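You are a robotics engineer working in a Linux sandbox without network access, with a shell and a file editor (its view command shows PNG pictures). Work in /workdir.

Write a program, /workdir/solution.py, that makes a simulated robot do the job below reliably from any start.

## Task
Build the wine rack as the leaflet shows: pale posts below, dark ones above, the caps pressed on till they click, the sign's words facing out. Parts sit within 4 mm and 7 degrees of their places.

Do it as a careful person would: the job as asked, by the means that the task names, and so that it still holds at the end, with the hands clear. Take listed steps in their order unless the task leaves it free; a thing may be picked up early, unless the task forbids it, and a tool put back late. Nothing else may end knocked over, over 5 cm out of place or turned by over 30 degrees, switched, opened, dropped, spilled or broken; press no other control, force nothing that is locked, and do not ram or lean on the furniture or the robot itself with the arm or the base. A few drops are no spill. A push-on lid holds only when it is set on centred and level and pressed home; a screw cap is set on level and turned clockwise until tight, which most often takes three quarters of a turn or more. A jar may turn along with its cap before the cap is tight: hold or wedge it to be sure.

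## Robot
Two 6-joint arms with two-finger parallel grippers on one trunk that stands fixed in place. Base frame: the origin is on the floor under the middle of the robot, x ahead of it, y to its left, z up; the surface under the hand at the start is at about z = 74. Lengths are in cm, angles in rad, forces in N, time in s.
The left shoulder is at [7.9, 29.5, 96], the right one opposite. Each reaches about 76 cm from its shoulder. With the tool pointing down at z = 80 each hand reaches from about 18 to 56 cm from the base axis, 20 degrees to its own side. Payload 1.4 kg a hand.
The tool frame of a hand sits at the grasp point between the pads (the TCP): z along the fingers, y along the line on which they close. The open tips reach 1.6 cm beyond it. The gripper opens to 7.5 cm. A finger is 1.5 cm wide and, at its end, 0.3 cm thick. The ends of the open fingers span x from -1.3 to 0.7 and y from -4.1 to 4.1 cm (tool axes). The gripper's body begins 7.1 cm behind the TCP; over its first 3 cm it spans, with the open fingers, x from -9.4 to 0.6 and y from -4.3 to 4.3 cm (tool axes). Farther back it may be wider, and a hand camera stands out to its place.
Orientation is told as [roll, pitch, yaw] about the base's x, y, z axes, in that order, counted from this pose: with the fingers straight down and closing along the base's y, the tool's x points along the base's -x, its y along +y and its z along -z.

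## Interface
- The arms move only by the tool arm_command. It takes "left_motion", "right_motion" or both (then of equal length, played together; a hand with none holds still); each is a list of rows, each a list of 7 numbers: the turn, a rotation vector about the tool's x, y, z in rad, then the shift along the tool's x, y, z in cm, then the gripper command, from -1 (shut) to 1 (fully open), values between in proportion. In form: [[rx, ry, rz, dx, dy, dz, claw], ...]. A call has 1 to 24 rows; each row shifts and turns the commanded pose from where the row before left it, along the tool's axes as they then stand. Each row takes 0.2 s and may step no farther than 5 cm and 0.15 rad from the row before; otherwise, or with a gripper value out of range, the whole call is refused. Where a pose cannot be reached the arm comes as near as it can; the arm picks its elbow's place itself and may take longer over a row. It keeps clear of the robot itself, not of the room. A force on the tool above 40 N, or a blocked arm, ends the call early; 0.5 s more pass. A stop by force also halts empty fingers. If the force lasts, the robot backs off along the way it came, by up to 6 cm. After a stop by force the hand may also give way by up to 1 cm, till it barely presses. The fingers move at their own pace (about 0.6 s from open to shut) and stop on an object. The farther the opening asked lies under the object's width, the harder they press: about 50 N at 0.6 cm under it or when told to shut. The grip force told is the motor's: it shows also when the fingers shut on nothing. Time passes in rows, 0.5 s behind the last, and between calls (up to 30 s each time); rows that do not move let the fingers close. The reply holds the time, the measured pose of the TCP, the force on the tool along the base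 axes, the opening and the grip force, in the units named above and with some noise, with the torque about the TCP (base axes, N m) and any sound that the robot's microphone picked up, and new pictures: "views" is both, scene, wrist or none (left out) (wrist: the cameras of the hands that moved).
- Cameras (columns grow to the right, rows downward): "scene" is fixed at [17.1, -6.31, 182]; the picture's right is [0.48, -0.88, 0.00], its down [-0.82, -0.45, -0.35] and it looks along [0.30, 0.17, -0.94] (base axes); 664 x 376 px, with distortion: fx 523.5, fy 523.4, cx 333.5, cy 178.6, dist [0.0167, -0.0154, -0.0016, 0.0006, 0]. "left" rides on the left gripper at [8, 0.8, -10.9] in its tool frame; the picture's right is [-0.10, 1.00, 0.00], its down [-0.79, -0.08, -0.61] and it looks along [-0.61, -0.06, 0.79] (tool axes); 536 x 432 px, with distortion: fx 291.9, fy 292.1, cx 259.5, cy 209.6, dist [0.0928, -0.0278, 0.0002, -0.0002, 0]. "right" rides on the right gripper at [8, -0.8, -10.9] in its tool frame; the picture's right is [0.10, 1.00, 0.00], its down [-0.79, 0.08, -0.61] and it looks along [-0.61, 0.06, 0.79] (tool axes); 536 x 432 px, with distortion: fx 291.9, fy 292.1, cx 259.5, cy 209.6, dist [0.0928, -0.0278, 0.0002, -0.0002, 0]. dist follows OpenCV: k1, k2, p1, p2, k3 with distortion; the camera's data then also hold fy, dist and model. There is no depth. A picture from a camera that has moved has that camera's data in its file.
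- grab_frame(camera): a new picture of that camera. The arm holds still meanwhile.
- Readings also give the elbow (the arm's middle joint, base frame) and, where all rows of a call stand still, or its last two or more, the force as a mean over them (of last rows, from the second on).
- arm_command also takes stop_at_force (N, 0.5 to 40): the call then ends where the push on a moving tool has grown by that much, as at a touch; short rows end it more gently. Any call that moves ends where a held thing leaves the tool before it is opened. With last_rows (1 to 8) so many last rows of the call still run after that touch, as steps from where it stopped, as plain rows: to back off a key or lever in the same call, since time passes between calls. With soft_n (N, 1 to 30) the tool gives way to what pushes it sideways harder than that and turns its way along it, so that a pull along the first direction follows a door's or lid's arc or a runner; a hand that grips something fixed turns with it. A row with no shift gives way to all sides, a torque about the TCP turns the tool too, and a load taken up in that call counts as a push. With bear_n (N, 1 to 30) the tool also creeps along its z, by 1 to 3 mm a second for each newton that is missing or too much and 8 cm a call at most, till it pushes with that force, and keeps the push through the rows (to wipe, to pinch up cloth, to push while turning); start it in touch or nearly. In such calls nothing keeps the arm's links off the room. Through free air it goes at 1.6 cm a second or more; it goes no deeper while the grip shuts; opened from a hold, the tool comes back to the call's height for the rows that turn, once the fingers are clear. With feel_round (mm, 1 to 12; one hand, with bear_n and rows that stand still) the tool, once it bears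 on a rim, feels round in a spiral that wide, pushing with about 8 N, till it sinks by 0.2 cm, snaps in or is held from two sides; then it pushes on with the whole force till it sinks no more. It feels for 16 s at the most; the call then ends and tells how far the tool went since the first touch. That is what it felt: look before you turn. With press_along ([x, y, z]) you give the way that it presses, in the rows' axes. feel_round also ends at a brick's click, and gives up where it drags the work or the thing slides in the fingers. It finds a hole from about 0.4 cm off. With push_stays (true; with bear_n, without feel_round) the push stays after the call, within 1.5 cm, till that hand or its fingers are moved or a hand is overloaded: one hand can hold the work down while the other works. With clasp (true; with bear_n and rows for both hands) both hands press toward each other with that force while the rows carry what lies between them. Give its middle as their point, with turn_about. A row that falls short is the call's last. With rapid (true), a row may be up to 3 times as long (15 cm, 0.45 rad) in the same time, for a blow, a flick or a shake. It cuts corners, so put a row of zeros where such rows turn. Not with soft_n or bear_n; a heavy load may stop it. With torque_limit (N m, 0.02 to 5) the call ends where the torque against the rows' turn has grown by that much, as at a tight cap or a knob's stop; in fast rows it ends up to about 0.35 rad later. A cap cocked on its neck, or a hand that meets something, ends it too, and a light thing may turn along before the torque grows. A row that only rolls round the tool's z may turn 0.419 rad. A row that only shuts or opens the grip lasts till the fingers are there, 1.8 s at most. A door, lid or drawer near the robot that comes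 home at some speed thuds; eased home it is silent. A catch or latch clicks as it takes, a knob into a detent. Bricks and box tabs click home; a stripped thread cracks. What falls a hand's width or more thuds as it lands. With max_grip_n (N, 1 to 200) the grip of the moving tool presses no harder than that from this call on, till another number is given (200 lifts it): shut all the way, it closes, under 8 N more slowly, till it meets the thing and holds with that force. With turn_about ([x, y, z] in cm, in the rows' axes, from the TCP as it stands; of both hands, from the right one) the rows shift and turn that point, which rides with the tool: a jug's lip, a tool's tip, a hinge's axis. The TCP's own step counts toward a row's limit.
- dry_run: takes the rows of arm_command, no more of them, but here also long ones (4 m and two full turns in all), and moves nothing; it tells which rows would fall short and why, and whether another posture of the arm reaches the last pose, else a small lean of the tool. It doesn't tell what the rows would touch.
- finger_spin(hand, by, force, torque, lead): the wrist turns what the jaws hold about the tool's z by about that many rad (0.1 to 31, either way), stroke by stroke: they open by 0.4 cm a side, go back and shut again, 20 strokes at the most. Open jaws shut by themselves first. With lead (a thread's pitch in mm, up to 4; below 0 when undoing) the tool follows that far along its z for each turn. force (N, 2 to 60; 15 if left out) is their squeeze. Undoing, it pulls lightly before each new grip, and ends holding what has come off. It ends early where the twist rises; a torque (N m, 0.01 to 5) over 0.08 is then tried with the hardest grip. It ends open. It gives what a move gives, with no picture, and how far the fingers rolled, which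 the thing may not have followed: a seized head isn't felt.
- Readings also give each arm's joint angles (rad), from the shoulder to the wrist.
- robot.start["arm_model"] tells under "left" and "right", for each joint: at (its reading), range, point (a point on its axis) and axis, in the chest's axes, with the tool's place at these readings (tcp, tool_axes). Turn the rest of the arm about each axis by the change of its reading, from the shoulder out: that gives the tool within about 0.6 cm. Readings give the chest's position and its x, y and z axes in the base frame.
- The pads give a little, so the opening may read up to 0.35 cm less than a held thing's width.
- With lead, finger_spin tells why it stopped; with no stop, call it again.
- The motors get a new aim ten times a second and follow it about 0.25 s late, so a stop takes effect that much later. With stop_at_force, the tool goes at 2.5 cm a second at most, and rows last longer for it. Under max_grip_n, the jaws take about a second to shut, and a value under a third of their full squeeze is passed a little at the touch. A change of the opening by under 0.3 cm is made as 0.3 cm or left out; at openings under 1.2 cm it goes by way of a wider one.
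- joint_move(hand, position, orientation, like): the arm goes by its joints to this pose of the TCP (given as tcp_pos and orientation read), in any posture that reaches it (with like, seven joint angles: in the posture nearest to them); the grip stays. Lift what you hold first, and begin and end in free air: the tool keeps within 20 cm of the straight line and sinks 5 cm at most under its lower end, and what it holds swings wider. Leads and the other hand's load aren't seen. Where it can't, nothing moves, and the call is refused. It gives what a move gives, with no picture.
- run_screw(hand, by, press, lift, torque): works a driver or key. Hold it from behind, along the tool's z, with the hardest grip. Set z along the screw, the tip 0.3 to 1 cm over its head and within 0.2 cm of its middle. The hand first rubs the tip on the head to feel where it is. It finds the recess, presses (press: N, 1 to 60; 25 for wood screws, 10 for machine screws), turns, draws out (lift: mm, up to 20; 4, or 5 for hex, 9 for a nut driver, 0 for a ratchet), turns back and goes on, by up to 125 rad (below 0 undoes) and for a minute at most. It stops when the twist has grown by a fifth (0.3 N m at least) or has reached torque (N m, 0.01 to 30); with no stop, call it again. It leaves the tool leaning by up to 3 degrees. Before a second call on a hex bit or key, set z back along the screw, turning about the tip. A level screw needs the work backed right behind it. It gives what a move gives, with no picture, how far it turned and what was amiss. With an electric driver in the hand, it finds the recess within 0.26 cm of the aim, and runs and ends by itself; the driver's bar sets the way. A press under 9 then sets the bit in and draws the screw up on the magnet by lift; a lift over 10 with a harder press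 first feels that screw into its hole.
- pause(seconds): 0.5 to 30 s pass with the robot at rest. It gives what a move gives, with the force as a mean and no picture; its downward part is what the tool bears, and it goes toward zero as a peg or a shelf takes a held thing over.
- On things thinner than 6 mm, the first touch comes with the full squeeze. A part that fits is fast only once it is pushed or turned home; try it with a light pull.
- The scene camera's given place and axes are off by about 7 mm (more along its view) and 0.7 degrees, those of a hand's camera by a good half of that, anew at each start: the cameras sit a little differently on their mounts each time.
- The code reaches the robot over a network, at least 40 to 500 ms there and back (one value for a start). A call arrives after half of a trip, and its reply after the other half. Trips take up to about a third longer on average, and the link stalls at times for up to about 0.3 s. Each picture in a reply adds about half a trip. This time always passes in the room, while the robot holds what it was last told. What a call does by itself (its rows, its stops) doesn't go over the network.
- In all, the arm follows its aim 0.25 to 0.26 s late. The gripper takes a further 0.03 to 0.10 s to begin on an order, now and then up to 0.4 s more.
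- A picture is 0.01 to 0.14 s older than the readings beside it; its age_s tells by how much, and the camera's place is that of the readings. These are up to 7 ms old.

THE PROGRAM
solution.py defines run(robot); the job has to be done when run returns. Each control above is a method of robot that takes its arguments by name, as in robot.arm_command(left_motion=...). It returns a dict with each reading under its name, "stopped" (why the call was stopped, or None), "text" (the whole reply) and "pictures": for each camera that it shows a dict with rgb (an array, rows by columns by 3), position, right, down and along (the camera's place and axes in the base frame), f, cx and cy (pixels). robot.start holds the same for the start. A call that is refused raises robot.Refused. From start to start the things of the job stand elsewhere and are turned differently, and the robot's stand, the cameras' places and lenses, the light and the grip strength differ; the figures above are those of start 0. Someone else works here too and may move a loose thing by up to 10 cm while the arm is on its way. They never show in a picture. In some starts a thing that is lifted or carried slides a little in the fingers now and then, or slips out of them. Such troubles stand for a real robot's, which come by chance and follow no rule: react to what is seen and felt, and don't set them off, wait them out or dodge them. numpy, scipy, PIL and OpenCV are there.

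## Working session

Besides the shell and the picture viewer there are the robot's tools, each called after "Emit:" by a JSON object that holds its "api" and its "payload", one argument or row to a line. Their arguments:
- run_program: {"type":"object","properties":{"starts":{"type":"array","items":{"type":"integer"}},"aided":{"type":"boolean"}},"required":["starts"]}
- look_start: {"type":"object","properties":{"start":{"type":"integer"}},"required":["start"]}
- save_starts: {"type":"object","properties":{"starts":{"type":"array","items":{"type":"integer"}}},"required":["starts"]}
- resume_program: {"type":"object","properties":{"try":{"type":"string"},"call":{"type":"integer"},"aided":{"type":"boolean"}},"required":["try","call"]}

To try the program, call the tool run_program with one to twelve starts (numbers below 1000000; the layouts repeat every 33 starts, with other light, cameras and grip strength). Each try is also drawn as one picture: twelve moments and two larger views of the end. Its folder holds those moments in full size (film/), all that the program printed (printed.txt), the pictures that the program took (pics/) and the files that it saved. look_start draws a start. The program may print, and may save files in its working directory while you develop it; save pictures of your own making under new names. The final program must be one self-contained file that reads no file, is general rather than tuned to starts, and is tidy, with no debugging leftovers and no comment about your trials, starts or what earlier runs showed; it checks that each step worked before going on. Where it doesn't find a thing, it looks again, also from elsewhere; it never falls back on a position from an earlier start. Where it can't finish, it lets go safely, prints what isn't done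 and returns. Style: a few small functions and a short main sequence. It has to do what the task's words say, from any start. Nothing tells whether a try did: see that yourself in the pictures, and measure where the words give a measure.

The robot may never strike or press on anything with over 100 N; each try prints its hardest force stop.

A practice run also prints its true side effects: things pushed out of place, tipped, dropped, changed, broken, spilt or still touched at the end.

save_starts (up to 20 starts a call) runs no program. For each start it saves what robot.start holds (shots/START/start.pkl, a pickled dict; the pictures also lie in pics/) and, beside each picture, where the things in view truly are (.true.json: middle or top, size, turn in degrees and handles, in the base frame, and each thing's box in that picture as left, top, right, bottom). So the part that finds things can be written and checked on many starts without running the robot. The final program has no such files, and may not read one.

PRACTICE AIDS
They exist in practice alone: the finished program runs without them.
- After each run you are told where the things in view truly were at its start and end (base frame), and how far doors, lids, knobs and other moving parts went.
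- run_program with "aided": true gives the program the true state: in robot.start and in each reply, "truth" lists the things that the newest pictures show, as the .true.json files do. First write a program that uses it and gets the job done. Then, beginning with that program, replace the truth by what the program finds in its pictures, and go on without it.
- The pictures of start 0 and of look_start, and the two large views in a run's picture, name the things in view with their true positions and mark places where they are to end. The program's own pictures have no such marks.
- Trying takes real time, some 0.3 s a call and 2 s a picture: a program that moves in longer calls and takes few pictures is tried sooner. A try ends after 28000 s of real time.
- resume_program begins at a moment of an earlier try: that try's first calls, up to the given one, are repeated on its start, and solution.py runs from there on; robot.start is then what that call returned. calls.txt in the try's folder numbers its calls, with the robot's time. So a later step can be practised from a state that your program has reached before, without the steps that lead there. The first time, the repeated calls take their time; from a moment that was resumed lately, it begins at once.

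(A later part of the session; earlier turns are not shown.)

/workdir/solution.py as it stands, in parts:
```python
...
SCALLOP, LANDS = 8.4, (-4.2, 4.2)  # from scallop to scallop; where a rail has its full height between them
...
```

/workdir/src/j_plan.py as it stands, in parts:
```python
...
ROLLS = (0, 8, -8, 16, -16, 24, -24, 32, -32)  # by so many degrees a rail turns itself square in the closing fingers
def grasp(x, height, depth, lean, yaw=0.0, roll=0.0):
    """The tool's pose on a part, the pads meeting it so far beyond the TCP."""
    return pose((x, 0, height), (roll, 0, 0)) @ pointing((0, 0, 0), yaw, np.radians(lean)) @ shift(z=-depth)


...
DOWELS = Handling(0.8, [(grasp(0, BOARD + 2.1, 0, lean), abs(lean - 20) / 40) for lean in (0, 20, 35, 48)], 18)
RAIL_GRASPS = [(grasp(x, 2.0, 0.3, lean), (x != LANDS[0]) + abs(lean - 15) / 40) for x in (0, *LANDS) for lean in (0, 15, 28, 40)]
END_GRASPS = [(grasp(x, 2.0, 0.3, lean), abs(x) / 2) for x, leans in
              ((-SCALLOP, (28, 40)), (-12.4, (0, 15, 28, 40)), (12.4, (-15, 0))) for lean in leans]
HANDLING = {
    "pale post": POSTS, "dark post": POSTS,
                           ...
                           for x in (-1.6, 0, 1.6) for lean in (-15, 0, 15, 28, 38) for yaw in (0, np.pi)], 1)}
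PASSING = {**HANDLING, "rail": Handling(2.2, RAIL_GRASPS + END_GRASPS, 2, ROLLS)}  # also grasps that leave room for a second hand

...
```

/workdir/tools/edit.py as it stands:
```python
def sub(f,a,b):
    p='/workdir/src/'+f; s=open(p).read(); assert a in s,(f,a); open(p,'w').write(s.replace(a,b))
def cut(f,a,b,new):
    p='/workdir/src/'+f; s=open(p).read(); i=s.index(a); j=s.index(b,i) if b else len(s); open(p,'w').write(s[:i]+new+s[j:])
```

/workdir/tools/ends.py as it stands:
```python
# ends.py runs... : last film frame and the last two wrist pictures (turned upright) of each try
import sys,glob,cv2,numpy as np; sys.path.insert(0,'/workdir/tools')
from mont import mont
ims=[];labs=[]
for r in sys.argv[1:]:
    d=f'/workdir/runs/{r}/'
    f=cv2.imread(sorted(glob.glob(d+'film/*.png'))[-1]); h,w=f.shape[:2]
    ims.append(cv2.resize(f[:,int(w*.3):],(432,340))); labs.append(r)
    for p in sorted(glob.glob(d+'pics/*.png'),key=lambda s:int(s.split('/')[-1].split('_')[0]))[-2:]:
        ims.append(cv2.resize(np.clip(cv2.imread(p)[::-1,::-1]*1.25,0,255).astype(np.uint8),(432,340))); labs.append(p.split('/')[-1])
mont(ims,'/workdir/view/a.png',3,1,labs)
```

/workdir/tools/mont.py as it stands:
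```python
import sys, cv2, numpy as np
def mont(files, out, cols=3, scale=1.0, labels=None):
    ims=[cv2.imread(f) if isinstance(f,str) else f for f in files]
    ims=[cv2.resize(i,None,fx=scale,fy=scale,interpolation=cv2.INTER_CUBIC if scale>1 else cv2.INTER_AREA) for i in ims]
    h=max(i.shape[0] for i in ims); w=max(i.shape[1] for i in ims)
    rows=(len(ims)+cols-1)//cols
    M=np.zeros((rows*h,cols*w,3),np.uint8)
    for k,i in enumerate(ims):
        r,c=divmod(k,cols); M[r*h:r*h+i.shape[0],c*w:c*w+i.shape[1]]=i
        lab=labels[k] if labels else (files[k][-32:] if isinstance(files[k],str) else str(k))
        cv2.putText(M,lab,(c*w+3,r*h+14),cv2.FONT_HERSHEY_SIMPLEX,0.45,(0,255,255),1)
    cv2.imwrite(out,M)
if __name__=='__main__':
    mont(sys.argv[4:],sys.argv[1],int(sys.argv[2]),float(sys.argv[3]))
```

```bash
cd /workdir/tools; export OMP_NUM_THREADS=1; timeout 500 python3 t44.py rail $(seq 0 39) > /tmp/a.txt 2>&1 & (timeout 200 python3 t44.py dark_post $(seq 0 19) > /tmp/b.txt 2>&1;  timeout 150 python3 t44.py pale_post $(seq 20 39) >> /tmp/b.txt 2>&1; timeout 150 python3 t44.py sign $(seq 0 19) >> /tmp/b.txt 2>&1); wait; cat /tmp/a.txt /tmp/b.txt
```

```text
0 L0 n13 at 54,32 rel -11,25 front 22 z[ 0. 0. -1.] ok m23 pickL2.2 pickR2.2 m5 pickL2.2 16s
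1 L1 n8 at 37,16 rel -10,3 front 22 z[ 0. 0. -1.] ok m4 pickR2.2 pickL2.2 11s
2 L2 n14 at 31,49 rel 33,18 front 17 z[0. 0. 1.] ok pickL2.2 1s
3 L3 n13 at 71,24 rel -24,-25 front 26 z[-1. 0.3 0. ] ok tight pickL2.2 4s
4 L4 n14 at 36,45 rel -34,18 front 17 z[0. 0. 1.] ok pickL2.2 1s
5 L5 n14 at 55,45 rel -32,31 front 18 z[ 0. 0. -1.] ok m23 pickL2.2 pickR2.2 m5 pickL2.2 12s
6 L6 n8 at 42,37 rel -28,13 front 21 z[-0. -0. -1.] ok m20 pickL2.2 pickR2.2 m4 pickL2.2 11s
7 L7 n13 at 60,25 rel -30,25 front 26 z[0. 0. 1.] ok pickL2.2 1s
8 L8 n14 at 59,35 rel -20,27 front 22 z[ 0. 0. -1.] ok pickL1.5 3s
9 L9 n7 at 45,37 rel -3,-38 front 22 z[-1. 0.2 0. ] ok m4 pickL1.5 m5 pickR2.2 8s
10 L11 n13 at 54,39 rel 31,-5 front 22 z[0. 0. 1.] ok pickL2.2 pickR2.2 7s
11 L0 n2 at 39,32 rel -20,12 front 22 z[-0.5 0.9 0. ] ok m19 pickL2.8 pickR2.2 m14 pickL2.2 13s
12 L1 n7 at 52,42 rel -28,26 front 22 z[ 0. -0. 1.] ok pickL2.2 1s
13 L2 n14 at 47,44 rel 33,1 front 17 z[ 0. 0. -1.] ok m7 pickL2.2 pickR2.2 11s
14 L3 n1 at 36,31 rel 12,-26 front 26 z[1. 0.1 0. ] ok m8 pickL2.8 pickR2.2 11s
15 L4 n13 at 53,28 rel -12,26 front 17 z[-0.7 -0.7 0. ] ok m5 pickL1.5 pickR2.2 11s
16 L5 n7 at 37,44 rel -36,12 front 18 z[ 0.7 -0.7 0. ] ok m4 pickL1.5 pickR2.2 10s
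17 L6 n14 at 57,32 rel -18,25 front 21 z[ 1. 0.2 -0. ] ok pickL2.8 3s
18 L7 n13 at 62,3 rel -9,26 front 26 z[ 0. 0. -1.] ok m5 pickL2.2 pickR2.2 12s
19 L8 n7 at 39,37 rel -30,9 front 22 z[ 0. 0. -1.] ok m5 pickL2.2 pickR2.2 10s
20 L9 n14 at 54,43 rel -11,-43 front 22 z[-1. 0.3 -0. ] ok m6 pickL1.5 pickR2.2 11s
21 L11 n2 at 42,48 rel 35,9 front 22 z[ 0. -0. 1.] ok pickL2.2 1s
22 L0 n14 at 47,48 rel -28,28 front 22 z[ 0. -0. -1.] ok pickL1.5 3s
23 L1 n2 at 38,44 rel -35,15 front 22 z[-0.4 0.9 0. ] ok m7 pickL1.5 pickR2.2 12s
24 L2 n7 at 47,51 rel 40,3 front 17 z[0. 0. 1.] ok pickL2.2 2s
25 L3 n8 at 38,39 rel 11,-35 front 26 z[-0.9 -0.4 0. ] ok m4 pickL1.5 pickR2.2 13s
26 L4 n13 at 59,44 rel -25,38 front 17 z[ 0. 0. -1.] ok m7 pickL2.2 pickR2.2 13s
27 L5 n2 at 23,36 rel -32,-3 front 18 z[-1. 0.2 0. ] ok m3 pickR1.5 pickL2.2 15s
28 L6 n7 at 42,29 rel -21,9 front 21 z[0. 0. 1.] ok pickL2.2 2s
29 L7 n13 at 61,27 rel -33,25 front 26 z[-1. -0.3 0. ] ok pickL1.5 3s
30 L8 n2 at 37,38 rel -31,8 front 22 z[ 0.6 -0.8 0. ] ok m18 pickL1.5 pickR2.2 m5 pickL2.2 19s
31 L9 n8 at 42,44 rel 0,-44 front 22 z[1. 0.1 0. ] ok m4 pickL1.5 pickR2.2 14s
32 L11 n14 at 67,45 rel 40,-15 front 22 z[ 0.7 -0.7 0. ] ok m4 pickL2.8 pickR2.2 15s
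33 L0 n13 at 60,35 rel -10,31 front 22 z[-0.9 -0.3 -0. ] ok m18 pickL2.8 pickR2.2 m9 pickL2.2 22s
34 L1 n2 at 40,17 rel -9,6 front 22 z[1. 0.3 0. ] ok m7 pickL1.5 pickR2.2 15s
35 L2 n1 at 42,14 rel 3,-3 front 17 z[-1. 0.2 0. ] ok m7 pickL2.8 m8 pickR2.2 16s
36 L3 n7 at 44,31 rel 3,-28 front 26 z[0. 0. 1.] ok pickL2.2 2s
37 L4 n2 at 33,36 rel -28,12 front 17 z[ 0.8 0.6 -0. ] ok m5 pickL2.8 pickR2.2 15s
38 L5 n1 at 35,19 rel -13,3 front 18 z[-0. -0. -1.] ok m10 pickR2.2 pickL2.2 14s
39 L6 n13 at 55,35 rel -22,24 front 21 z[0. 0. 1.] ok pickL2.2 2s
0 L0 n11 at 58,-16 rel 31,0 front 22 z[-0.9 0.5 0. ] ok pickR2.2 3s
1 L1 n12 at 43,0 rel 7,2 front 22 z[ 0.9 -0.5 0. ] FAIL !no dark post can be reached 10s
2 L2 n10 at 46,-26 rel -34,-20 front 17 z[0.9 0.4 0. ] ok m7 pickR2.2 pickL2.2 18s
3 L3 n12 at 49,-18 rel -7,20 front 26 z[ 0.9 -0.4 0. ] ok m7 pickR0.8 pickL2.2 15s
4 L4 n9 at 25,23 rel -20,-1 front 17 z[ 1. -0. 0.] ok m8 tight pickL0.8 pickR2.2 12s
5 L5 n9 at 34,17 rel -11,2 front 18 z[ 0.7 -0.7 0. ] FAIL nudgel[ 3 -3] !no dark post can be reached 16s
6 L6 n12 at 54,-9 rel 19,8 front 21 z[-1. -0.1 0. ] ok tight pickR0.8 4s
7 L7 n11 at 46,-37 rel 31,9 front 26 z[0.9 0.3 0. ] ok m7 pickR2.2 pickL2.2 12s
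8 L8 n9 at 59,-16 rel 27,9 front 22 z[ 0.9 -0.5 0. ] ok m9 pickR0.8 pickL2.2 11s
9 L9 n10 at 59,-15 rel -20,13 front 22 z[-0.9 0.5 0. ] ok m4 pickR2.2 pickL2.2 9s
10 L11 n10 at 55,-16 rel -21,-23 front 22 z[-0.7 -0.8 0. ] ok pickR0.8 3s
11 L0 n10 at 63,-39 rel 52,-8 front 22 z[ 0.7 -0.7 0. ] ok m5 pickR2.2 m6 pickL2.2 18s
12 L1 n9 at 45,-7 rel 15,2 front 22 z[ 1. -0.3 0. ] ok pickR0.8 3s
13 L2 n10 at 33,-24 rel -36,-6 front 17 z[-0. -1. 0.] ok m6 tight pickL2.2 pickR2.2 19s
14 L3 n9 at 65,-9 rel -22,9 front 26 z[0. 1. 0.] ok m3 tight pickR2.2 pickL2.2 11s
15 L4 n11 at 31,-9 rel 12,-9 front 17 z[-0.2 1. 0. ] ok m6 pickL2.2 pickR2.2 13s
20 L9 n6 at 41,-19 rel -2,19 front 22 z[0.6 0.8 0. ] ok pickL2.2 4s
21 L11 n6 at 52,-13 rel -19,-19 front 22 z[-1. -0.1 0. ] ok pickL0.8 4s
22 L0 n5 at 44,-11 rel 18,-8 front 22 z[0.8 0.6 0. ] ok m4 pickR2.2 pickL2.2 16s
23 L1 n4 at 56,-15 rel 27,9 front 22 z[ 0.9 -0.5 0. ] ok m4 pickR2.2 pickL2.2 15s
24 L2 n6 at 29,28 rel 12,14 front 17 z[0.2 1. 0. ] ok m5 pickR2.2 pickL2.2 15s
25 L3 n5 at 44,21 rel 2,-18 front 26 z[-0.1 1. 0. ] ok pickL2.2 4s
26 L4 n5 at 44,-30 rel 37,-6 front 17 z[ 0. -1. 0.] ok m7 pickR0.8 pickL2.2 15s
27 L5 n4 at 36,1 rel 5,-2 front 18 z[-0.2 1. 0. ] ok tight pickR0.8 6s
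28 L6 n3 at 30,14 rel -11,-7 front 21 z[ 0.5 -0.9 0. ] ok m5 tight pickR2.2 pickL2.2 18s
29 L7 n5 at 48,-38 rel 32,12 front 26 z[-0.2 1. 0. ] ok pickR2.2 4s
30 L8 n4 at 46,-2 rel 9,2 front 22 z[-0.7 0.7 0. ] ok pickL2.2 3s
31 L9 n5 at 41,-25 rel -3,25 front 22 z[-0.8 0.6 0. ] ok pickL2.2 3s
32 L11 n4 at 53,-23 rel -29,-24 front 22 z[ 0.7 -0.7 0. ] ok m5 pickR2.2 pickL2.2 16s
33 L0 n5 at 50,-19 rel 28,-8 front 22 z[ 0.6 -0.8 0. ] ok pickR2.2 4s
34 L1 n4 at 50,-18 rel 27,2 front 22 z[0.2 1. 0. ] ok pickL0.8 4s
0 L0 n0 at 33,-12 rel 13,-18 front 22 z[0. 0. 1.] ok pickL0.6 1s
1 L1 n0 at 28,-5 rel 6,-14 front 22 z[-0.9 -0.3 0. ] ok m5 pickL4.2 pickR0.6 15s
2 L2 n0 at 30,-21 rel -34,-3 front 17 z[ 0.6 -0.8 0. ] ok m8 pickR4.2 pickL0.6 21s
3 L3 n0 at 39,-13 rel 2,16 front 26 z[-0.7 0.8 -0. ] ok m29 pickR4.2 pickL0.6 aside0 pickL0.6 pickL0.6 21s
4 L4 n0 at 19,-1 rel 0,-16 front 17 z[-1. 0.2 -0. ] FAIL !no sign can be reached 10s
```

```bash
cd /workdir; python3 - <<'EOF'
import sys; sys.path.insert(0,'/workdir/tools')
from edit import *
sub('j_plan.py','''RAIL_GRASPS = [(grasp(x, 2.0, 0.3, lean), (x != LANDS[0]) + abs(lean - 15) / 40) for x in (0, *LANDS) for lean in (0, 15, 28, 40)]
END_GRASPS = [(grasp(x, 2.0, 0.3, lean), abs(x) / 2) for x, leans in
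''','''RAIL_GRASPS = [(grasp(x, 2.0, 0.3, lean), (x != LANDS[0]) + abs(lean - 15) / 40)
               for x in (0, *LANDS) for lean in (0, 15, 28, 40)]
END_GRASPS = [(grasp(x, 2.0, 0.3, lean), abs(x) / 2) for x, leans in  # these leave room for a second hand
''')
sub('j_plan.py',''', 2, ROLLS)}  # also grasps that leave room for a second hand''',''', 2, ROLLS)}''')
EOF
python3 tools/build.py; diff final_034.py solution.py; awk '{ if (length>m) m=length } END {print m}' solution.py; python3 -m pyflakes solution.py 2>/dev/null | head; grep -nE "log\(|# dev|open\(|pickle" solution.py | head; cp solution.py final_039.py; cp -r src src_039
```

```text
built 2356 lines
1437a1438,1441
> RAIL_GRASPS = [(grasp(x, 2.0, 0.3, lean), (x != LANDS[0]) + abs(lean - 15) / 40)
>                for x in (0, *LANDS) for lean in (0, 15, 28, 40)]
> END_GRASPS = [(grasp(x, 2.0, 0.3, lean), abs(x) / 2) for x, leans in  # these leave room for a second hand
>               ((-SCALLOP, (28, 40)), (-12.4, (0, 15, 28, 40)), (12.4, (-15, 0))) for lean in leans]
1442,1443c1446
<     "rail": Handling(2.2, [(grasp(x, 2.0, 0.3, lean), (x != LANDS[0]) + abs(lean - 15) / 40)
<                            for x in (0, *LANDS) for lean in (0, 15, 28, 40)], 2, ROLLS),
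---
>     "rail": Handling(2.2, RAIL_GRASPS, 2, ROLLS),
1445a1449
> PASSING = {**HANDLING, "rail": Handling(2.2, RAIL_GRASPS + END_GRASPS, 2, ROLLS)}
1507a1512,1520
> def crowding(held, width, handling):
>     """What it costs, for each grasp and turn, to put a second hand on a part that is held so."""
>     holds = held @ handling.turns @ handling.grasps[:, None]
>     ours, theirs = hand_spheres(width + 1.6), hand_spheres(handling.opening)
>     apart = np.min([(norm(apply(shift(z=away) @ holds @ shift(z=-back), theirs[:, :3])[..., None, :] - ours[:, :3])
>                      - theirs[:, 3:] - ours[:, 3]).min((-2, -1)) for away, back in ((0, 0), (0, 2), (0, BACK), (3, 0))], 0)
>     return np.where(apart > 0.4, 5 * np.exp(-apart), np.inf)
> 
> 
1510c1523
<     taker, handling, rng = rig.other(giver), HANDLING[part.kind], np.random.default_rng(rig.troubles)
---
>     taker, handling, rng = rig.other(giver), PASSING[part.kind], np.random.default_rng(rig.troubles)
1512,1516c1525
<     holds = held @ handling.turns[t] @ handling.grasps[g]
<     ours, theirs = hand_spheres(width + 1.6), hand_spheres(handling.opening)
<     apart = np.min([(norm(apply(shift(z=away) @ holds @ shift(z=-back), theirs[:, :3])[:, :, None] - ours[:, :3])
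<                      - theirs[:, 3:] - ours[:, 3]).min((1, 2)) for away, back in ((0, 0), (0, 2), (0, BACK), (3, 0))], 0)
<     extra = wanted[g] + np.where(apart > 0.4, 5 * np.exp(-apart), np.inf)
---
>     holds, extra = held @ handling.turns[t] @ handling.grasps[g], wanted[g] + crowding(held, width, handling).ravel()
1888,1889c1897,1900
<     """For each arm, what each grasp is worth to it when it takes a part over."""
<     return np.minimum(Grips(rig, part, seat.pose(), False).cost, 15 + HANDLING[part.kind].costs)
---
>     """For each arm, what each grasp is worth to it when it takes a part over: to seat it, or else to hand it back."""
>     handling = PASSING[part.kind]
>     back = np.array([min(crowding(inv(G), handling.width, handling).min(), 8) for G in handling.grasps])
>     return np.minimum(Grips(rig, part, seat.pose(), False, handling=handling).cost, 15 + back + handling.costs / 2)
1894c1905
<     part, handling, taker = arm.load, HANDLING[seat.kind], rig.other(arm)
---
>     part, handling, taker = arm.load, PASSING[seat.kind], rig.other(arm)
1913c1924
<     for handling in [HANDLING[part.kind]] + (FALLEN[part.kind] if part.fallen else []):
---
>     for handling in [PASSING[part.kind]] + (FALLEN[part.kind] if part.fallen else []):
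2037c2048
<     direct = np.min([Grips(rig, part, part.T, True).cost for part in parts] or [np.zeros((2, 1))], 0)
---
>     direct = np.min([Grips(rig, part, part.T, True).cost for part in parts] or [np.zeros((2, 1))], 0).clip(max=99)
128
406:# A colour is log(red/green), log(blue/green) and log(green), against the table's. For each surface:
440:    r, g, b = cv2.split(cv2.log(cv2.GaussianBlur(rgb.astype(np.float32), (0, 0), 0.8) + 2))
952:                score += facing * np.log(marks.clip(0.4, 2.5)).sum()
```

Emit:
{"api": "run_program", "payload": {
  "starts": [113,114,115,116]
}}

```text
start 113: the program ran to its end; ended at 1088 s after 540 calls; force stops 0; side effects: none; picture: runs/039_start113/film.png
truly, at the start (base frame, cm): rack base middle [41.5, -3.3, 77.0], turned -88.0 degrees; scalloped rail middle [31.7, 34.2, 75.4], turned -95.0 degrees; scalloped rail middle [40.4, 30.7, 75.4], turned -90.0 degrees; scalloped rail middle [46.2, 34.1, 75.4], turned -90.0 degrees; scalloped rail middle [52.1, 34.0, 75.4], turned -90.0 degrees; scalloped rail middle [56.5, 33.5, 75.4], turned -92.0 degrees; scalloped rail middle [62.7, 32.0, 75.4], turned -87.0 degrees; dark post middle [58.2, -28.7, 80.6], turned -91.0 degrees; dark post middle [58.1, -33.9, 80.6], turned -91.0 degrees; dark post middle [58.0, -39.1, 80.6], turned -91.0 degrees; dark post middle [57.9, -44.3, 80.6], turned -91.0 degrees; pale post middle [52.2, -28.6, 80.6], turned -91.0 degrees; pale post middle [52.1, -33.8, 80.6], turned -91.0 degrees; pale post middle [52.0, -39.0, 80.6], turned -91.0 degrees; pale post middle [51.9, -44.2, 80.6], turned -91.0 degrees; slate sign middle [33.3, -33.0, 76.5], turned -80.0 degrees
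truly, at the end (base frame, cm): rack base middle [40.5, -5.6, 77.0], turned -64.0 degrees; scalloped rail middle [47.1, -2.4, 77.2], turned -64.0 degrees; scalloped rail middle [36.3, -7.7, 77.2], turned 116.0 degrees; scalloped rail middle [47.1, -2.3, 87.4], turned 116.0 degrees; scalloped rail middle [36.4, -7.7, 87.4], turned -64.0 degrees; scalloped rail middle [47.1, -2.4, 97.6], turned 116.0 degrees; scalloped rail middle [36.4, -7.6, 97.6], turned -64.0 degrees; dark post middle [30.2, 5.0, 94.6], turned -114.0 degrees; dark post middle [42.6, -20.2, 94.6], turned -71.0 degrees; dark post middle [40.9, 10.2, 94.6], turned -74.0 degrees; dark post middle [53.3, -15.0, 94.6], turned -74.0 degrees; pale post middle [53.3, -14.9, 84.4], turned -55.0 degrees; pale post middle [42.5, -20.2, 84.4], turned 84.0 degrees; pale post middle [30.2, 4.9, 84.4], turned 43.0 degrees; slate sign middle [32.8, -9.3, 77.9], turned -63.0 degrees; brass cap middle [30.2, 5.0, 100.2], turned 82.0 degrees
The rack is built.

start 114: the program ran to its end; ended at 1364 s after 606 calls; force stops 0; side effects: none; picture: runs/039_start114/film.png
truly, at the start (base frame, cm): rack base middle [45.6, 4.4, 77.0], turned 15.0 degrees; scalloped rail middle [28.7, 39.6, 75.4], turned -86.0 degrees; scalloped rail middle [35.0, 41.1, 75.4], turned -91.0 degrees; scalloped rail middle [41.2, 43.6, 75.4], turned -94.0 degrees; scalloped rail middle [46.4, 48.0, 75.4], turned -90.0 degrees; scalloped rail middle [51.0, 38.3, 75.4], turned -88.0 degrees; scalloped rail middle [55.8, 44.0, 75.4], turned -90.0 degrees; dark post middle [51.9, -21.1, 80.6], turned -85.0 degrees; dark post middle [52.3, -26.3, 80.6], turned -85.0 degrees; dark post middle [52.8, -31.4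, 80.6], turned -85.0 degrees; dark post middle [53.2, -36.6, 80.6], turned -85.0 degrees; pale post middle [45.9, -21.6, 80.6], turned -85.0 degrees; pale post middle [46.4, -26.8, 80.6], turned -85.0 degrees; pale post middle [46.8, -32.0, 80.6], turned -85.0 degrees; pale post middle [47.3, -37.1, 80.6], turned -85.0 degrees; slate sign middle [32.0, -24.2, 76.5], turned -86.0 degrees
truly, at the end (base frame, cm): rack base middle [39.4, 5.6, 77.0], turned -11.0 degrees; scalloped rail middle [40.8, 12.8, 77.2], turned 169.0 degrees; scalloped rail middle [38.5, 1.0, 77.2], turned 169.0 degrees; scalloped rail middle [40.7, 12.8, 87.4], turned 169.0 degrees; scalloped rail middle [38.5, 1.0, 87.4], turned 169.0 degrees; scalloped rail middle [40.7, 12.8, 97.6], turned -11.0 degrees; scalloped rail middle [38.5, 1.0, 97.6], turned 169.0 degrees; dark post middle [54.5, 10.2, 94.6], turned -115.0 degrees; dark post middle [52.2, -1.5, 94.6], turned 25.0 degrees; dark post middle [27.0, 15.5, 94.6], turned 64.0 degrees; dark post middle [24.7, 3.7, 94.6], turned -15.0 degrees; pale post middle [54.5, 10.2, 84.4], turned -98.0 degrees; pale post middle [52.2, -1.5, 84.4], turned 24.0 degrees; pale post middle [24.7, 3.7, 84.4], turned 66.0 degrees; slate sign middle [37.8, -2.8, 77.9], turned -10.0 degrees; brass cap middle [52.2, -1.5, 100.2], turned 180.0 degrees
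The rack is built.

start 115: the program ran to its end; ended at 1204 s after 530 calls; force stops 0; side effects: none; picture: runs/039_start115/film.png
truly, at the start (base frame, cm): rack base middle [44.3, 8.3, 77.0], turned -86.0 degrees; scalloped rail middle [27.6, 41.6, 75.4], turned -79.0 degrees; scalloped rail middle [34.6, 42.5, 75.4], turned -90.0 degrees; scalloped rail middle [40.2, 44.3, 75.4], turned -95.0 degrees; scalloped rail middle [45.8, 42.5, 75.4], turned -90.0 degrees; scalloped rail middle [51.1, 44.2, 75.4], turned -90.0 degrees; scalloped rail middle [55.9, 43.3, 75.4], turned -91.0 degrees; dark post middle [57.5, -21.0, 80.6], turned -90.0 degrees; dark post middle [57.6, -26.2, 80.6], turned -90.0 degrees; dark post middle [57.6, -31.4, 80.6], turned -90.0 degrees; dark post middle [57.6, -36.6, 80.6], turned -90.0 degrees; pale post middle [51.5, -21.0, 80.6], turned -90.0 degrees; pale post middle [51.6, -26.2, 80.6], turned -90.0 degrees; pale post middle [51.6, -31.4, 80.6], turned -90.0 degrees; pale post middle [51.6, -36.6, 80.6], turned -90.0 degrees; slate sign middle [30.3, -22.3, 76.5], turned -118.0 degrees
truly, at the end (base frame, cm): rack base middle [33.5, 3.3, 77.0], turned -73.0 degrees; scalloped rail middle [40.5, 5.4, 77.2], turned -73.0 degrees; scalloped rail middle [29.0, 2.0, 77.2], turned 107.0 degrees; scalloped rail middle [40.6, 5.5, 87.4], turned 107.0 degrees; scalloped rail middle [29.1, 2.1, 87.4], turned 107.0 degrees; scalloped rail middle [40.6, 5.5, 97.6], turned 107.0 degrees; scalloped rail middle [29.0, 2.0, 97.6], turned 107.0 degrees; dark post middle [33.1, -11.4, 94.6], turned 16.0 degrees; dark post middle [25.1, 15.4, 94.6], turned -63.0 degrees; dark post middle [44.6, -7.9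, 94.6], turned -4.0 degrees; dark post middle [36.6, 18.9, 94.6], turned -42.0 degrees; pale post middle [36.5, 18.9, 84.4], turned 57.0 degrees; pale post middle [44.6, -8.0, 84.4], turned -44.0 degrees; pale post middle [25.0, 15.4, 84.4], turned 116.0 degrees; pale post middle [33.1, -11.4, 84.4], turned -143.0 degrees; slate sign middle [25.4, 0.9, 77.9], turned -73.0 degrees
The rack is built.

start 116: the program ran to its end; ended at 1637 s after 742 calls; force stops 0; side effects: none; picture: runs/039_start116/film.png
truly, at the start (base frame, cm): rack base middle [37.1, 4.8, 77.0], turned 168.0 degrees; scalloped rail middle [28.4, 46.7, 75.4], turned -91.0 degrees; scalloped rail middle [56.5, 39.6, 75.4], turned -89.0 degrees; scalloped rail middle [35.9, 40.9, 75.4], turned -92.0 degrees; scalloped rail middle [41.5, 40.7, 75.4], turned -89.0 degrees; scalloped rail middle [46.7, 42.7, 75.4], turned -92.0 degrees; scalloped rail middle [52.0, 42.5, 75.4], turned -90.0 degrees; dark post middle [52.3, -17.2, 80.6], turned -90.0 degrees; dark post middle [52.4, -22.4, 80.6], turned -90.0 degrees; dark post middle [52.4, -27.6, 80.6], turned -90.0 degrees; dark post middle [52.4, -32.8, 80.6], turned -90.0 degrees; pale post middle [46.3, -17.2, 80.6], turned -90.0 degrees; pale post middle [46.4, -22.4, 80.6], turned -90.0 degrees; pale post middle [46.4, -27.6, 80.6], turned -90.0 degrees; pale post middle [46.4, -32.8, 80.6], turned -90.0 degrees; slate sign middle [24.3, -24.9, 76.5], turned -81.0 degrees
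truly, at the end (base frame, cm): rack base middle [37.1, 4.8, 77.0], turned 168.0 degrees; scalloped rail middle [38.0, 9.4, 77.2], turned 169.0 degrees; scalloped rail middle [35.6, -2.4, 97.6], turned 168.0 degrees; scalloped rail middle [35.7, -2.4, 77.2], turned 169.0 degrees; scalloped rail middle [38.1, 9.4, 87.4], turned -11.0 degrees; scalloped rail middle [35.6, -2.4, 87.4], turned 168.0 degrees; scalloped rail middle [38.1, 9.4, 97.6], turned 169.0 degrees; dark post middle [21.9, 0.5, 94.6], turned -40.0 degrees; dark post middle [24.3, 12.1, 94.6], turned -61.0 degrees; dark post middle [49.3, -5.1, 94.6], turned -161.0 degrees; dark post middle [51.8, 6.6, 94.6], turned -99.0 degrees; pale post middle [51.8, 6.6, 84.4], turned 18.0 degrees; pale post middle [49.3, -5.2, 84.4], turned -42.0 degrees; pale post middle [21.9, 0.4, 84.4], turned -22.0 degrees; pale post middle [24.3, 12.2, 84.4], turned 79.0 degrees; slate sign middle [38.8, 13.2, 77.9], turned 169.0 degrees
The rack is built.
```

```bash
cd /workdir; python3 tools/ends.py 039_start113 039_start114 039_start115 039_start116; cmp solution.py final_039.py && echo same
```

```text
same
```

View /workdir/view/a.png

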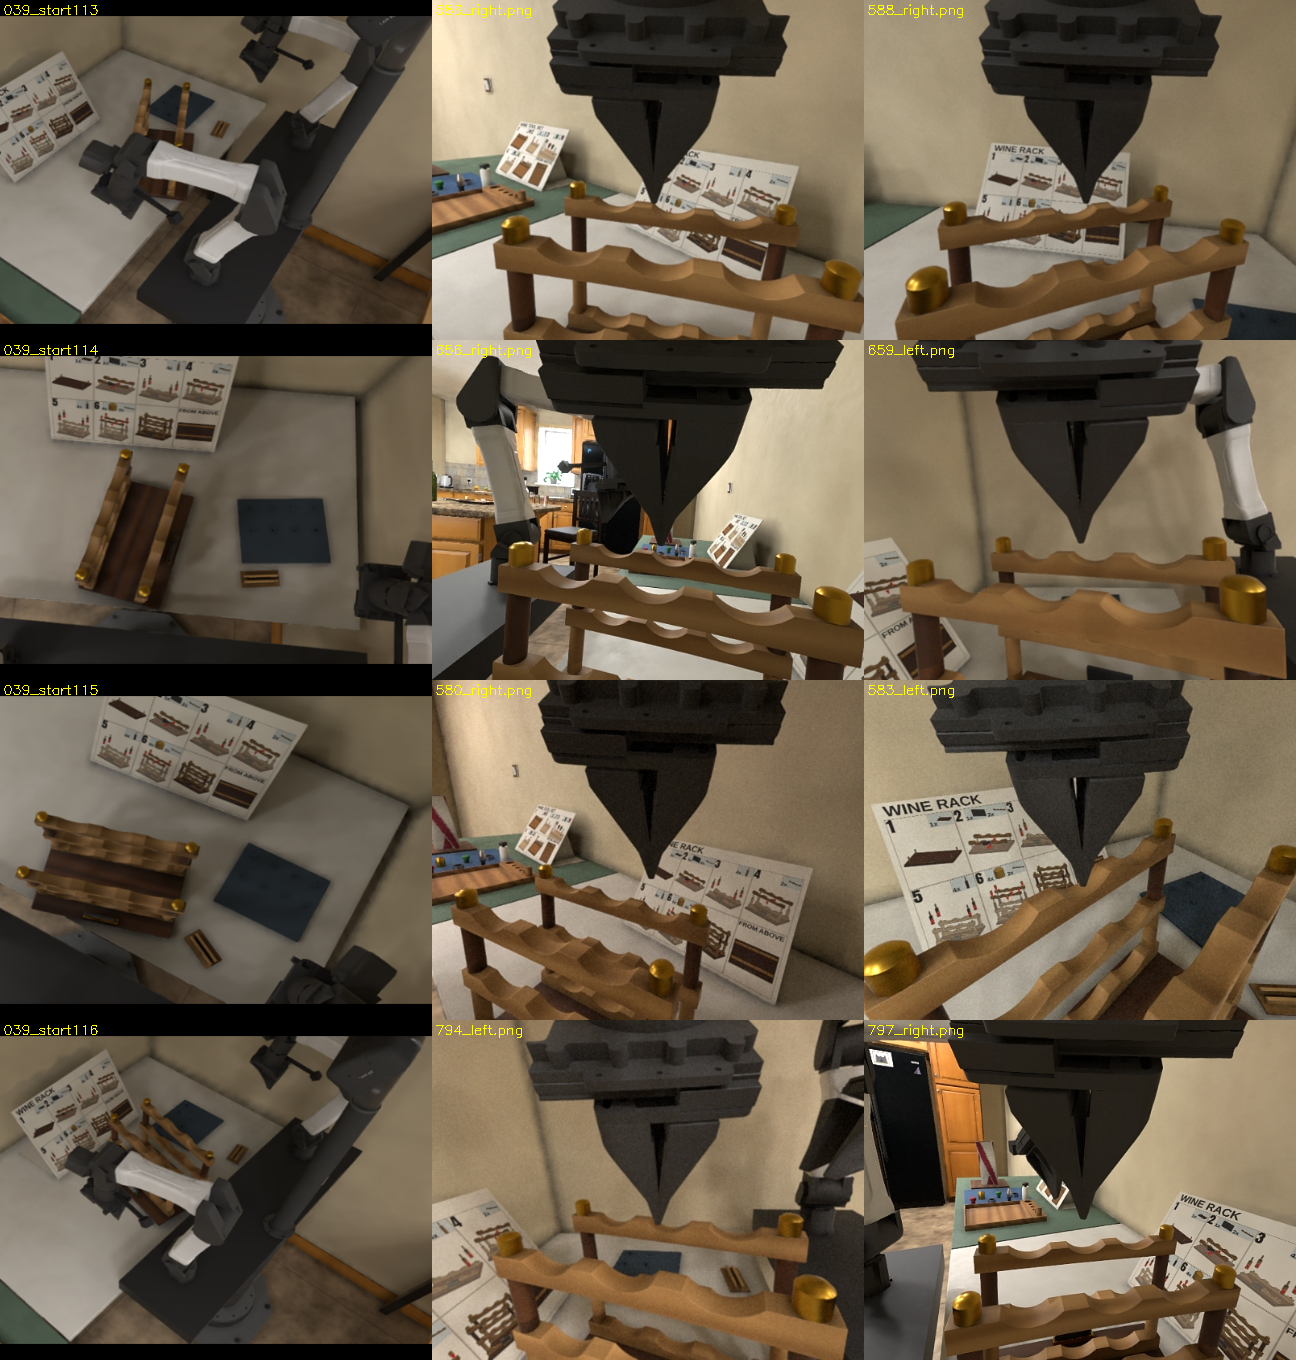

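Emit:
{"api": "run_program", "payload": {
  "starts": [117,118,119,120]
}}

```text
start 117: the program ran to its end; ended at 1096 s after 485 calls; force stops 0; side effects: none; picture: runs/040_start117/film.png
truly, at the start (base frame, cm): rack base middle [46.7, 5.1, 77.0], turned -91.0 degrees; scalloped rail middle [26.8, 44.4, 75.4], turned -88.0 degrees; scalloped rail middle [34.7, 39.2, 75.4], turned -93.0 degrees; scalloped rail middle [40.2, 42.5, 75.4], turned -90.0 degrees; scalloped rail middle [47.1, 40.6, 75.4], turned -81.0 degrees; scalloped rail middle [54.5, 44.0, 75.4], turned 90.0 degrees; scalloped rail middle [61.5, 26.4, 75.4], turned -91.0 degrees; dark post middle [54.3, -16.3, 80.6], turned -90.0 degrees; dark post middle [54.2, -21.5, 80.6], turned -90.0 degrees; dark post middle [54.2, -26.7, 80.6], turned -90.0 degrees; dark post middle [54.1, -31.9, 80.6], turned -90.0 degrees; pale post middle [48.3, -16.3, 80.6], turned -90.0 degrees; pale post middle [48.2, -21.5, 80.6], turned -90.0 degrees; pale post middle [48.2, -26.7, 80.6], turned -90.0 degrees; pale post middle [48.1, -31.9, 80.6], turned -90.0 degrees; slate sign middle [30.6, -26.6, 76.5], turned -111.0 degrees
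truly, at the end (base frame, cm): rack base middle [38.8, 6.2, 77.0], turned -78.0 degrees; scalloped rail middle [46.0, 7.7, 77.2], turned 102.0 degrees; scalloped rail middle [34.2, 5.2, 77.2], turned 102.0 degrees; scalloped rail middle [46.0, 7.8, 87.4], turned 102.0 degrees; scalloped rail middle [34.3, 5.3, 87.4], turned -78.0 degrees; scalloped rail middle [46.1, 7.8, 97.6], turned -78.0 degrees; scalloped rail middle [34.3, 5.3, 97.6], turned -79.0 degrees; dark post middle [37.1, -8.4, 94.6], turned -28.0 degrees; dark post middle [48.9, -5.9, 94.6], turned -109.0 degrees; dark post middle [31.4, 19.1, 94.6], turned -109.0 degrees; dark post middle [43.2, 21.5, 94.6], turned -48.0 degrees; pale post middle [43.2, 21.5, 84.4], turned 31.0 degrees; pale post middle [31.4, 19.0, 84.4], turned 51.0 degrees; pale post middle [48.9, -5.9, 84.4], turned -48.0 degrees; pale post middle [37.1, -8.4, 84.4], turned 31.0 degrees; slate sign middle [30.4, 4.5, 77.9], turned -79.0 degrees
The rack is built.

start 118: the program ran to its end; ended at 1040 s after 484 calls; force stops 0; side effects: none; picture: runs/040_start118/film.png
truly, at the start (base frame, cm): rack base middle [37.9, 10.6, 77.0], turned -83.0 degrees; scalloped rail middle [22.1, 60.9, 75.4], turned 99.0 degrees; scalloped rail middle [28.7, 46.8, 75.4], turned -90.0 degrees; scalloped rail middle [35.1, 49.3, 75.4], turned -87.0 degrees; scalloped rail middle [40.2, 46.4, 75.4], turned -90.0 degrees; scalloped rail middle [45.9, 46.6, 75.4], turned -90.0 degrees; scalloped rail middle [55.6, 34.1, 75.4], turned 93.0 degrees; dark post middle [49.3, -11.0, 80.6], turned -89.0 degrees; dark post middle [49.4, -16.2, 80.6], turned -89.0 degrees; dark post middle [49.5, -21.4, 80.6],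 turned -89.0 degrees; dark post middle [49.6, -26.6, 80.6], turned -89.0 degrees; pale post middle [43.3, -11.2, 80.6], turned -89.0 degrees; pale post middle [43.4, -16.4, 80.6], turned -89.0 degrees; pale post middle [43.5, -21.6, 80.6], turned -89.0 degrees; pale post middle [43.6, -26.8, 80.6], turned -89.0 degrees; slate sign middle [25.6, -23.5, 76.5], turned -101.0 degrees
truly, at the end (base frame, cm): rack base middle [37.9, 10.6, 77.0], turned -83.0 degrees; scalloped rail middle [45.2, 11.4, 77.2], turned -83.0 degrees; scalloped rail middle [33.3, 10.1, 77.2], turned 97.0 degrees; scalloped rail middle [45.2, 11.5, 87.4], turned 97.0 degrees; scalloped rail middle [33.2, 10.1, 87.4], turned 97.0 degrees; scalloped rail middle [45.2, 11.6, 97.6], turned 97.0 degrees; scalloped rail middle [33.2, 10.1, 97.6], turned 97.0 degrees; dark post middle [43.6, 25.5, 94.6], turned -33.0 degrees; dark post middle [31.6, 24.0, 94.6], turned 48.0 degrees; dark post middle [46.9, -2.3, 94.6], turned -132.0 degrees; dark post middle [34.9, -3.8, 94.6], turned -53.0 degrees; pale post middle [43.6, 25.4, 84.4], turned 68.0 degrees; pale post middle [31.6, 24.0, 84.4], turned 27.0 degrees; pale post middle [34.9, -3.8, 84.4], turned -172.0 degrees; pale post middle [46.8, -2.4, 84.4], turned 27.0 degrees; slate sign middle [29.3, 9.7, 77.9], turned -83.0 degrees
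The rack is built.

start 119: the program ran to its end; ended at 1102 s after 521 calls; force stops 0; side effects: none; picture: runs/040_start119/film.png
truly, at the start (base frame, cm): rack base middle [39.8, 12.1, 77.0], turned 167.0 degrees; scalloped rail middle [20.6, 45.4, 75.4], turned -92.0 degrees; scalloped rail middle [30.2, 50.3, 75.4], turned -90.0 degrees; scalloped rail middle [35.0, 45.7, 75.4], turned -91.0 degrees; scalloped rail middle [51.6, 50.2, 75.4], turned -91.0 degrees; scalloped rail middle [57.2, 48.8, 75.4], turned 90.0 degrees; scalloped rail middle [41.4, 49.3, 75.4], turned 97.0 degrees; dark post middle [50.0, -11.7, 80.6], turned -90.0 degrees; dark post middle [50.0, -16.9, 80.6], turned -90.0 degrees; dark post middle [50.0, -22.1, 80.6], turned -90.0 degrees; dark post middle [50.0, -27.3, 80.6], turned -90.0 degrees; pale post middle [44.0, -11.7, 80.6], turned -90.0 degrees; pale post middle [44.0, -16.9, 80.6], turned -90.0 degrees; pale post middle [44.0, -22.1, 80.6], turned -90.0 degrees; pale post middle [44.0, -27.3, 80.6], turned -90.0 degrees; slate sign middle [23.9, -20.2, 76.5], turned -114.0 degrees
truly, at the end (base frame, cm): rack base middle [39.8, 12.1, 77.0], turned 167.0 degrees; scalloped rail middle [40.9, 16.6, 77.2], turned 167.0 degrees; scalloped rail middle [38.1, 5.0, 77.2], turned 167.0 degrees; scalloped rail middle [41.0, 16.7, 87.4], turned 167.0 degrees; scalloped rail middle [40.9, 16.6, 97.6], turned 167.0 degrees; scalloped rail middle [38.1, 5.0, 97.6], turned -13.0 degrees; scalloped rail middle [38.2, 5.0, 87.4], turned -13.0 degrees; dark post middle [54.6, 13.4, 94.6], turned -25.0 degrees; dark post middle [51.7, 1.8, 94.6], turned -25.0 degrees; dark post middle [27.3, 19.9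, 94.6], turned 56.0 degrees; dark post middle [24.5, 8.2, 94.6], turned 116.0 degrees; pale post middle [54.5, 13.4, 84.4], turned 16.0 degrees; pale post middle [51.8, 1.8, 84.4], turned -25.0 degrees; pale post middle [27.3, 19.9, 84.4], turned 95.0 degrees; pale post middle [24.5, 8.2, 84.4], turned 135.0 degrees; slate sign middle [41.8, 20.4, 77.9], turned 167.0 degrees
The rack is built.

start 120: the program ran to its end; ended at 797 s after 261 calls; force stops 0; side effects: wr rail is still touched; picture: runs/040_start120/film.png
truly, at the start (base frame, cm): rack base middle [47.5, -1.2, 77.0], turned -91.0 degrees; scalloped rail middle [27.9, 34.9, 75.4], turned -95.0 degrees; scalloped rail middle [34.7, 36.8, 75.4], turned -84.0 degrees; scalloped rail middle [40.9, 38.2, 75.4], turned -88.0 degrees; scalloped rail middle [45.7, 36.0, 75.4], turned -91.0 degrees; scalloped rail middle [52.6, 33.0, 75.4], turned -83.0 degrees; scalloped rail middle [60.9, 33.0, 75.4], turned 93.0 degrees; dark post middle [55.0, -21.7, 80.6], turned -90.0 degrees; dark post middle [55.0, -26.9, 80.6], turned -90.0 degrees; dark post middle [55.0, -32.1, 80.6], turned -90.0 degrees; dark post middle [55.0, -37.3, 80.6], turned -90.0 degrees; pale post middle [49.0, -21.7, 80.6], turned -90.0 degrees; pale post middle [49.0, -26.9, 80.6], turned -90.0 degrees; pale post middle [49.0, -32.1, 80.6], turned -90.0 degrees; pale post middle [49.0, -37.3, 80.6], turned -90.0 degrees; slate sign middle [34.9, -31.5, 76.5], turned -92.0 degrees
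truly, at the end (base frame, cm): rack base middle [42.9, 3.4, 77.8], turned -106.0 degrees; scalloped rail middle [49.7, 1.5, 81.8], turned 74.0 degrees; scalloped rail middle [38.4, 4.6, 77.5], turned -106.0 degrees; scalloped rail middle [43.1, 41.4, 75.4], turned -73.0 degrees; scalloped rail middle [49.9, 39.6, 75.4], turned -66.0 degrees; scalloped rail middle [56.0, 35.1, 75.4], turned -65.0 degrees; scalloped rail middle [62.5, 33.6, 75.4], turned 101.0 degrees; dark post middle [55.0, -21.7, 80.6], turned -90.0 degrees; dark post middle [55.0, -26.9, 80.6], turned -90.0 degrees; dark post middle [55.0, -32.1, 80.6], turned -90.0 degrees; dark post middle [55.0, -37.3, 80.6], turned -90.0 degrees; pale post middle [49.0, -21.7, 80.6], turned -90.0 degrees; pale post middle [49.0, -26.9, 80.6], turned -90.0 degrees; pale post middle [49.0, -32.1, 80.6], turned -90.0 degrees; pale post middle [49.0, -37.3, 80.6], turned -90.0 degrees; slate sign middle [34.6, 5.8, 77.8], turned -106.0 degrees
Stopped: the right arm did not get where it was sent
Not done: the rail at (-14.0, -4.65) of level 1, the pale post at (-14.0, -4.65) of level 1, the pale post at (-14.0, 7.35) of level 1, the pale post at (14.0, -4.65) of level 1, the pale post at (14.0, 7.35) of level 1, the rail at (-14.0, -4.65) of level 2, the rail at (-14.0, 7.35) of level 2, the dark post at (-14.0, -4.65) of level 2, the dark post at (-14.0, 7.35) of level 2, the dark post at (14.0, -4.65) of level 2, the dark post at (14.0, 7.35) of level 2, the rail at (-14.0, -4.65) of level 3, the rail at (-14.0, 7.35) of level 3, the cap at (-14.0, -4.65) of level 3, the cap at (-14.0, 7.35) of level 3, the cap at (14.0, -4.65) of level 3, the cap at (14.0, 7.35) of level 3
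```

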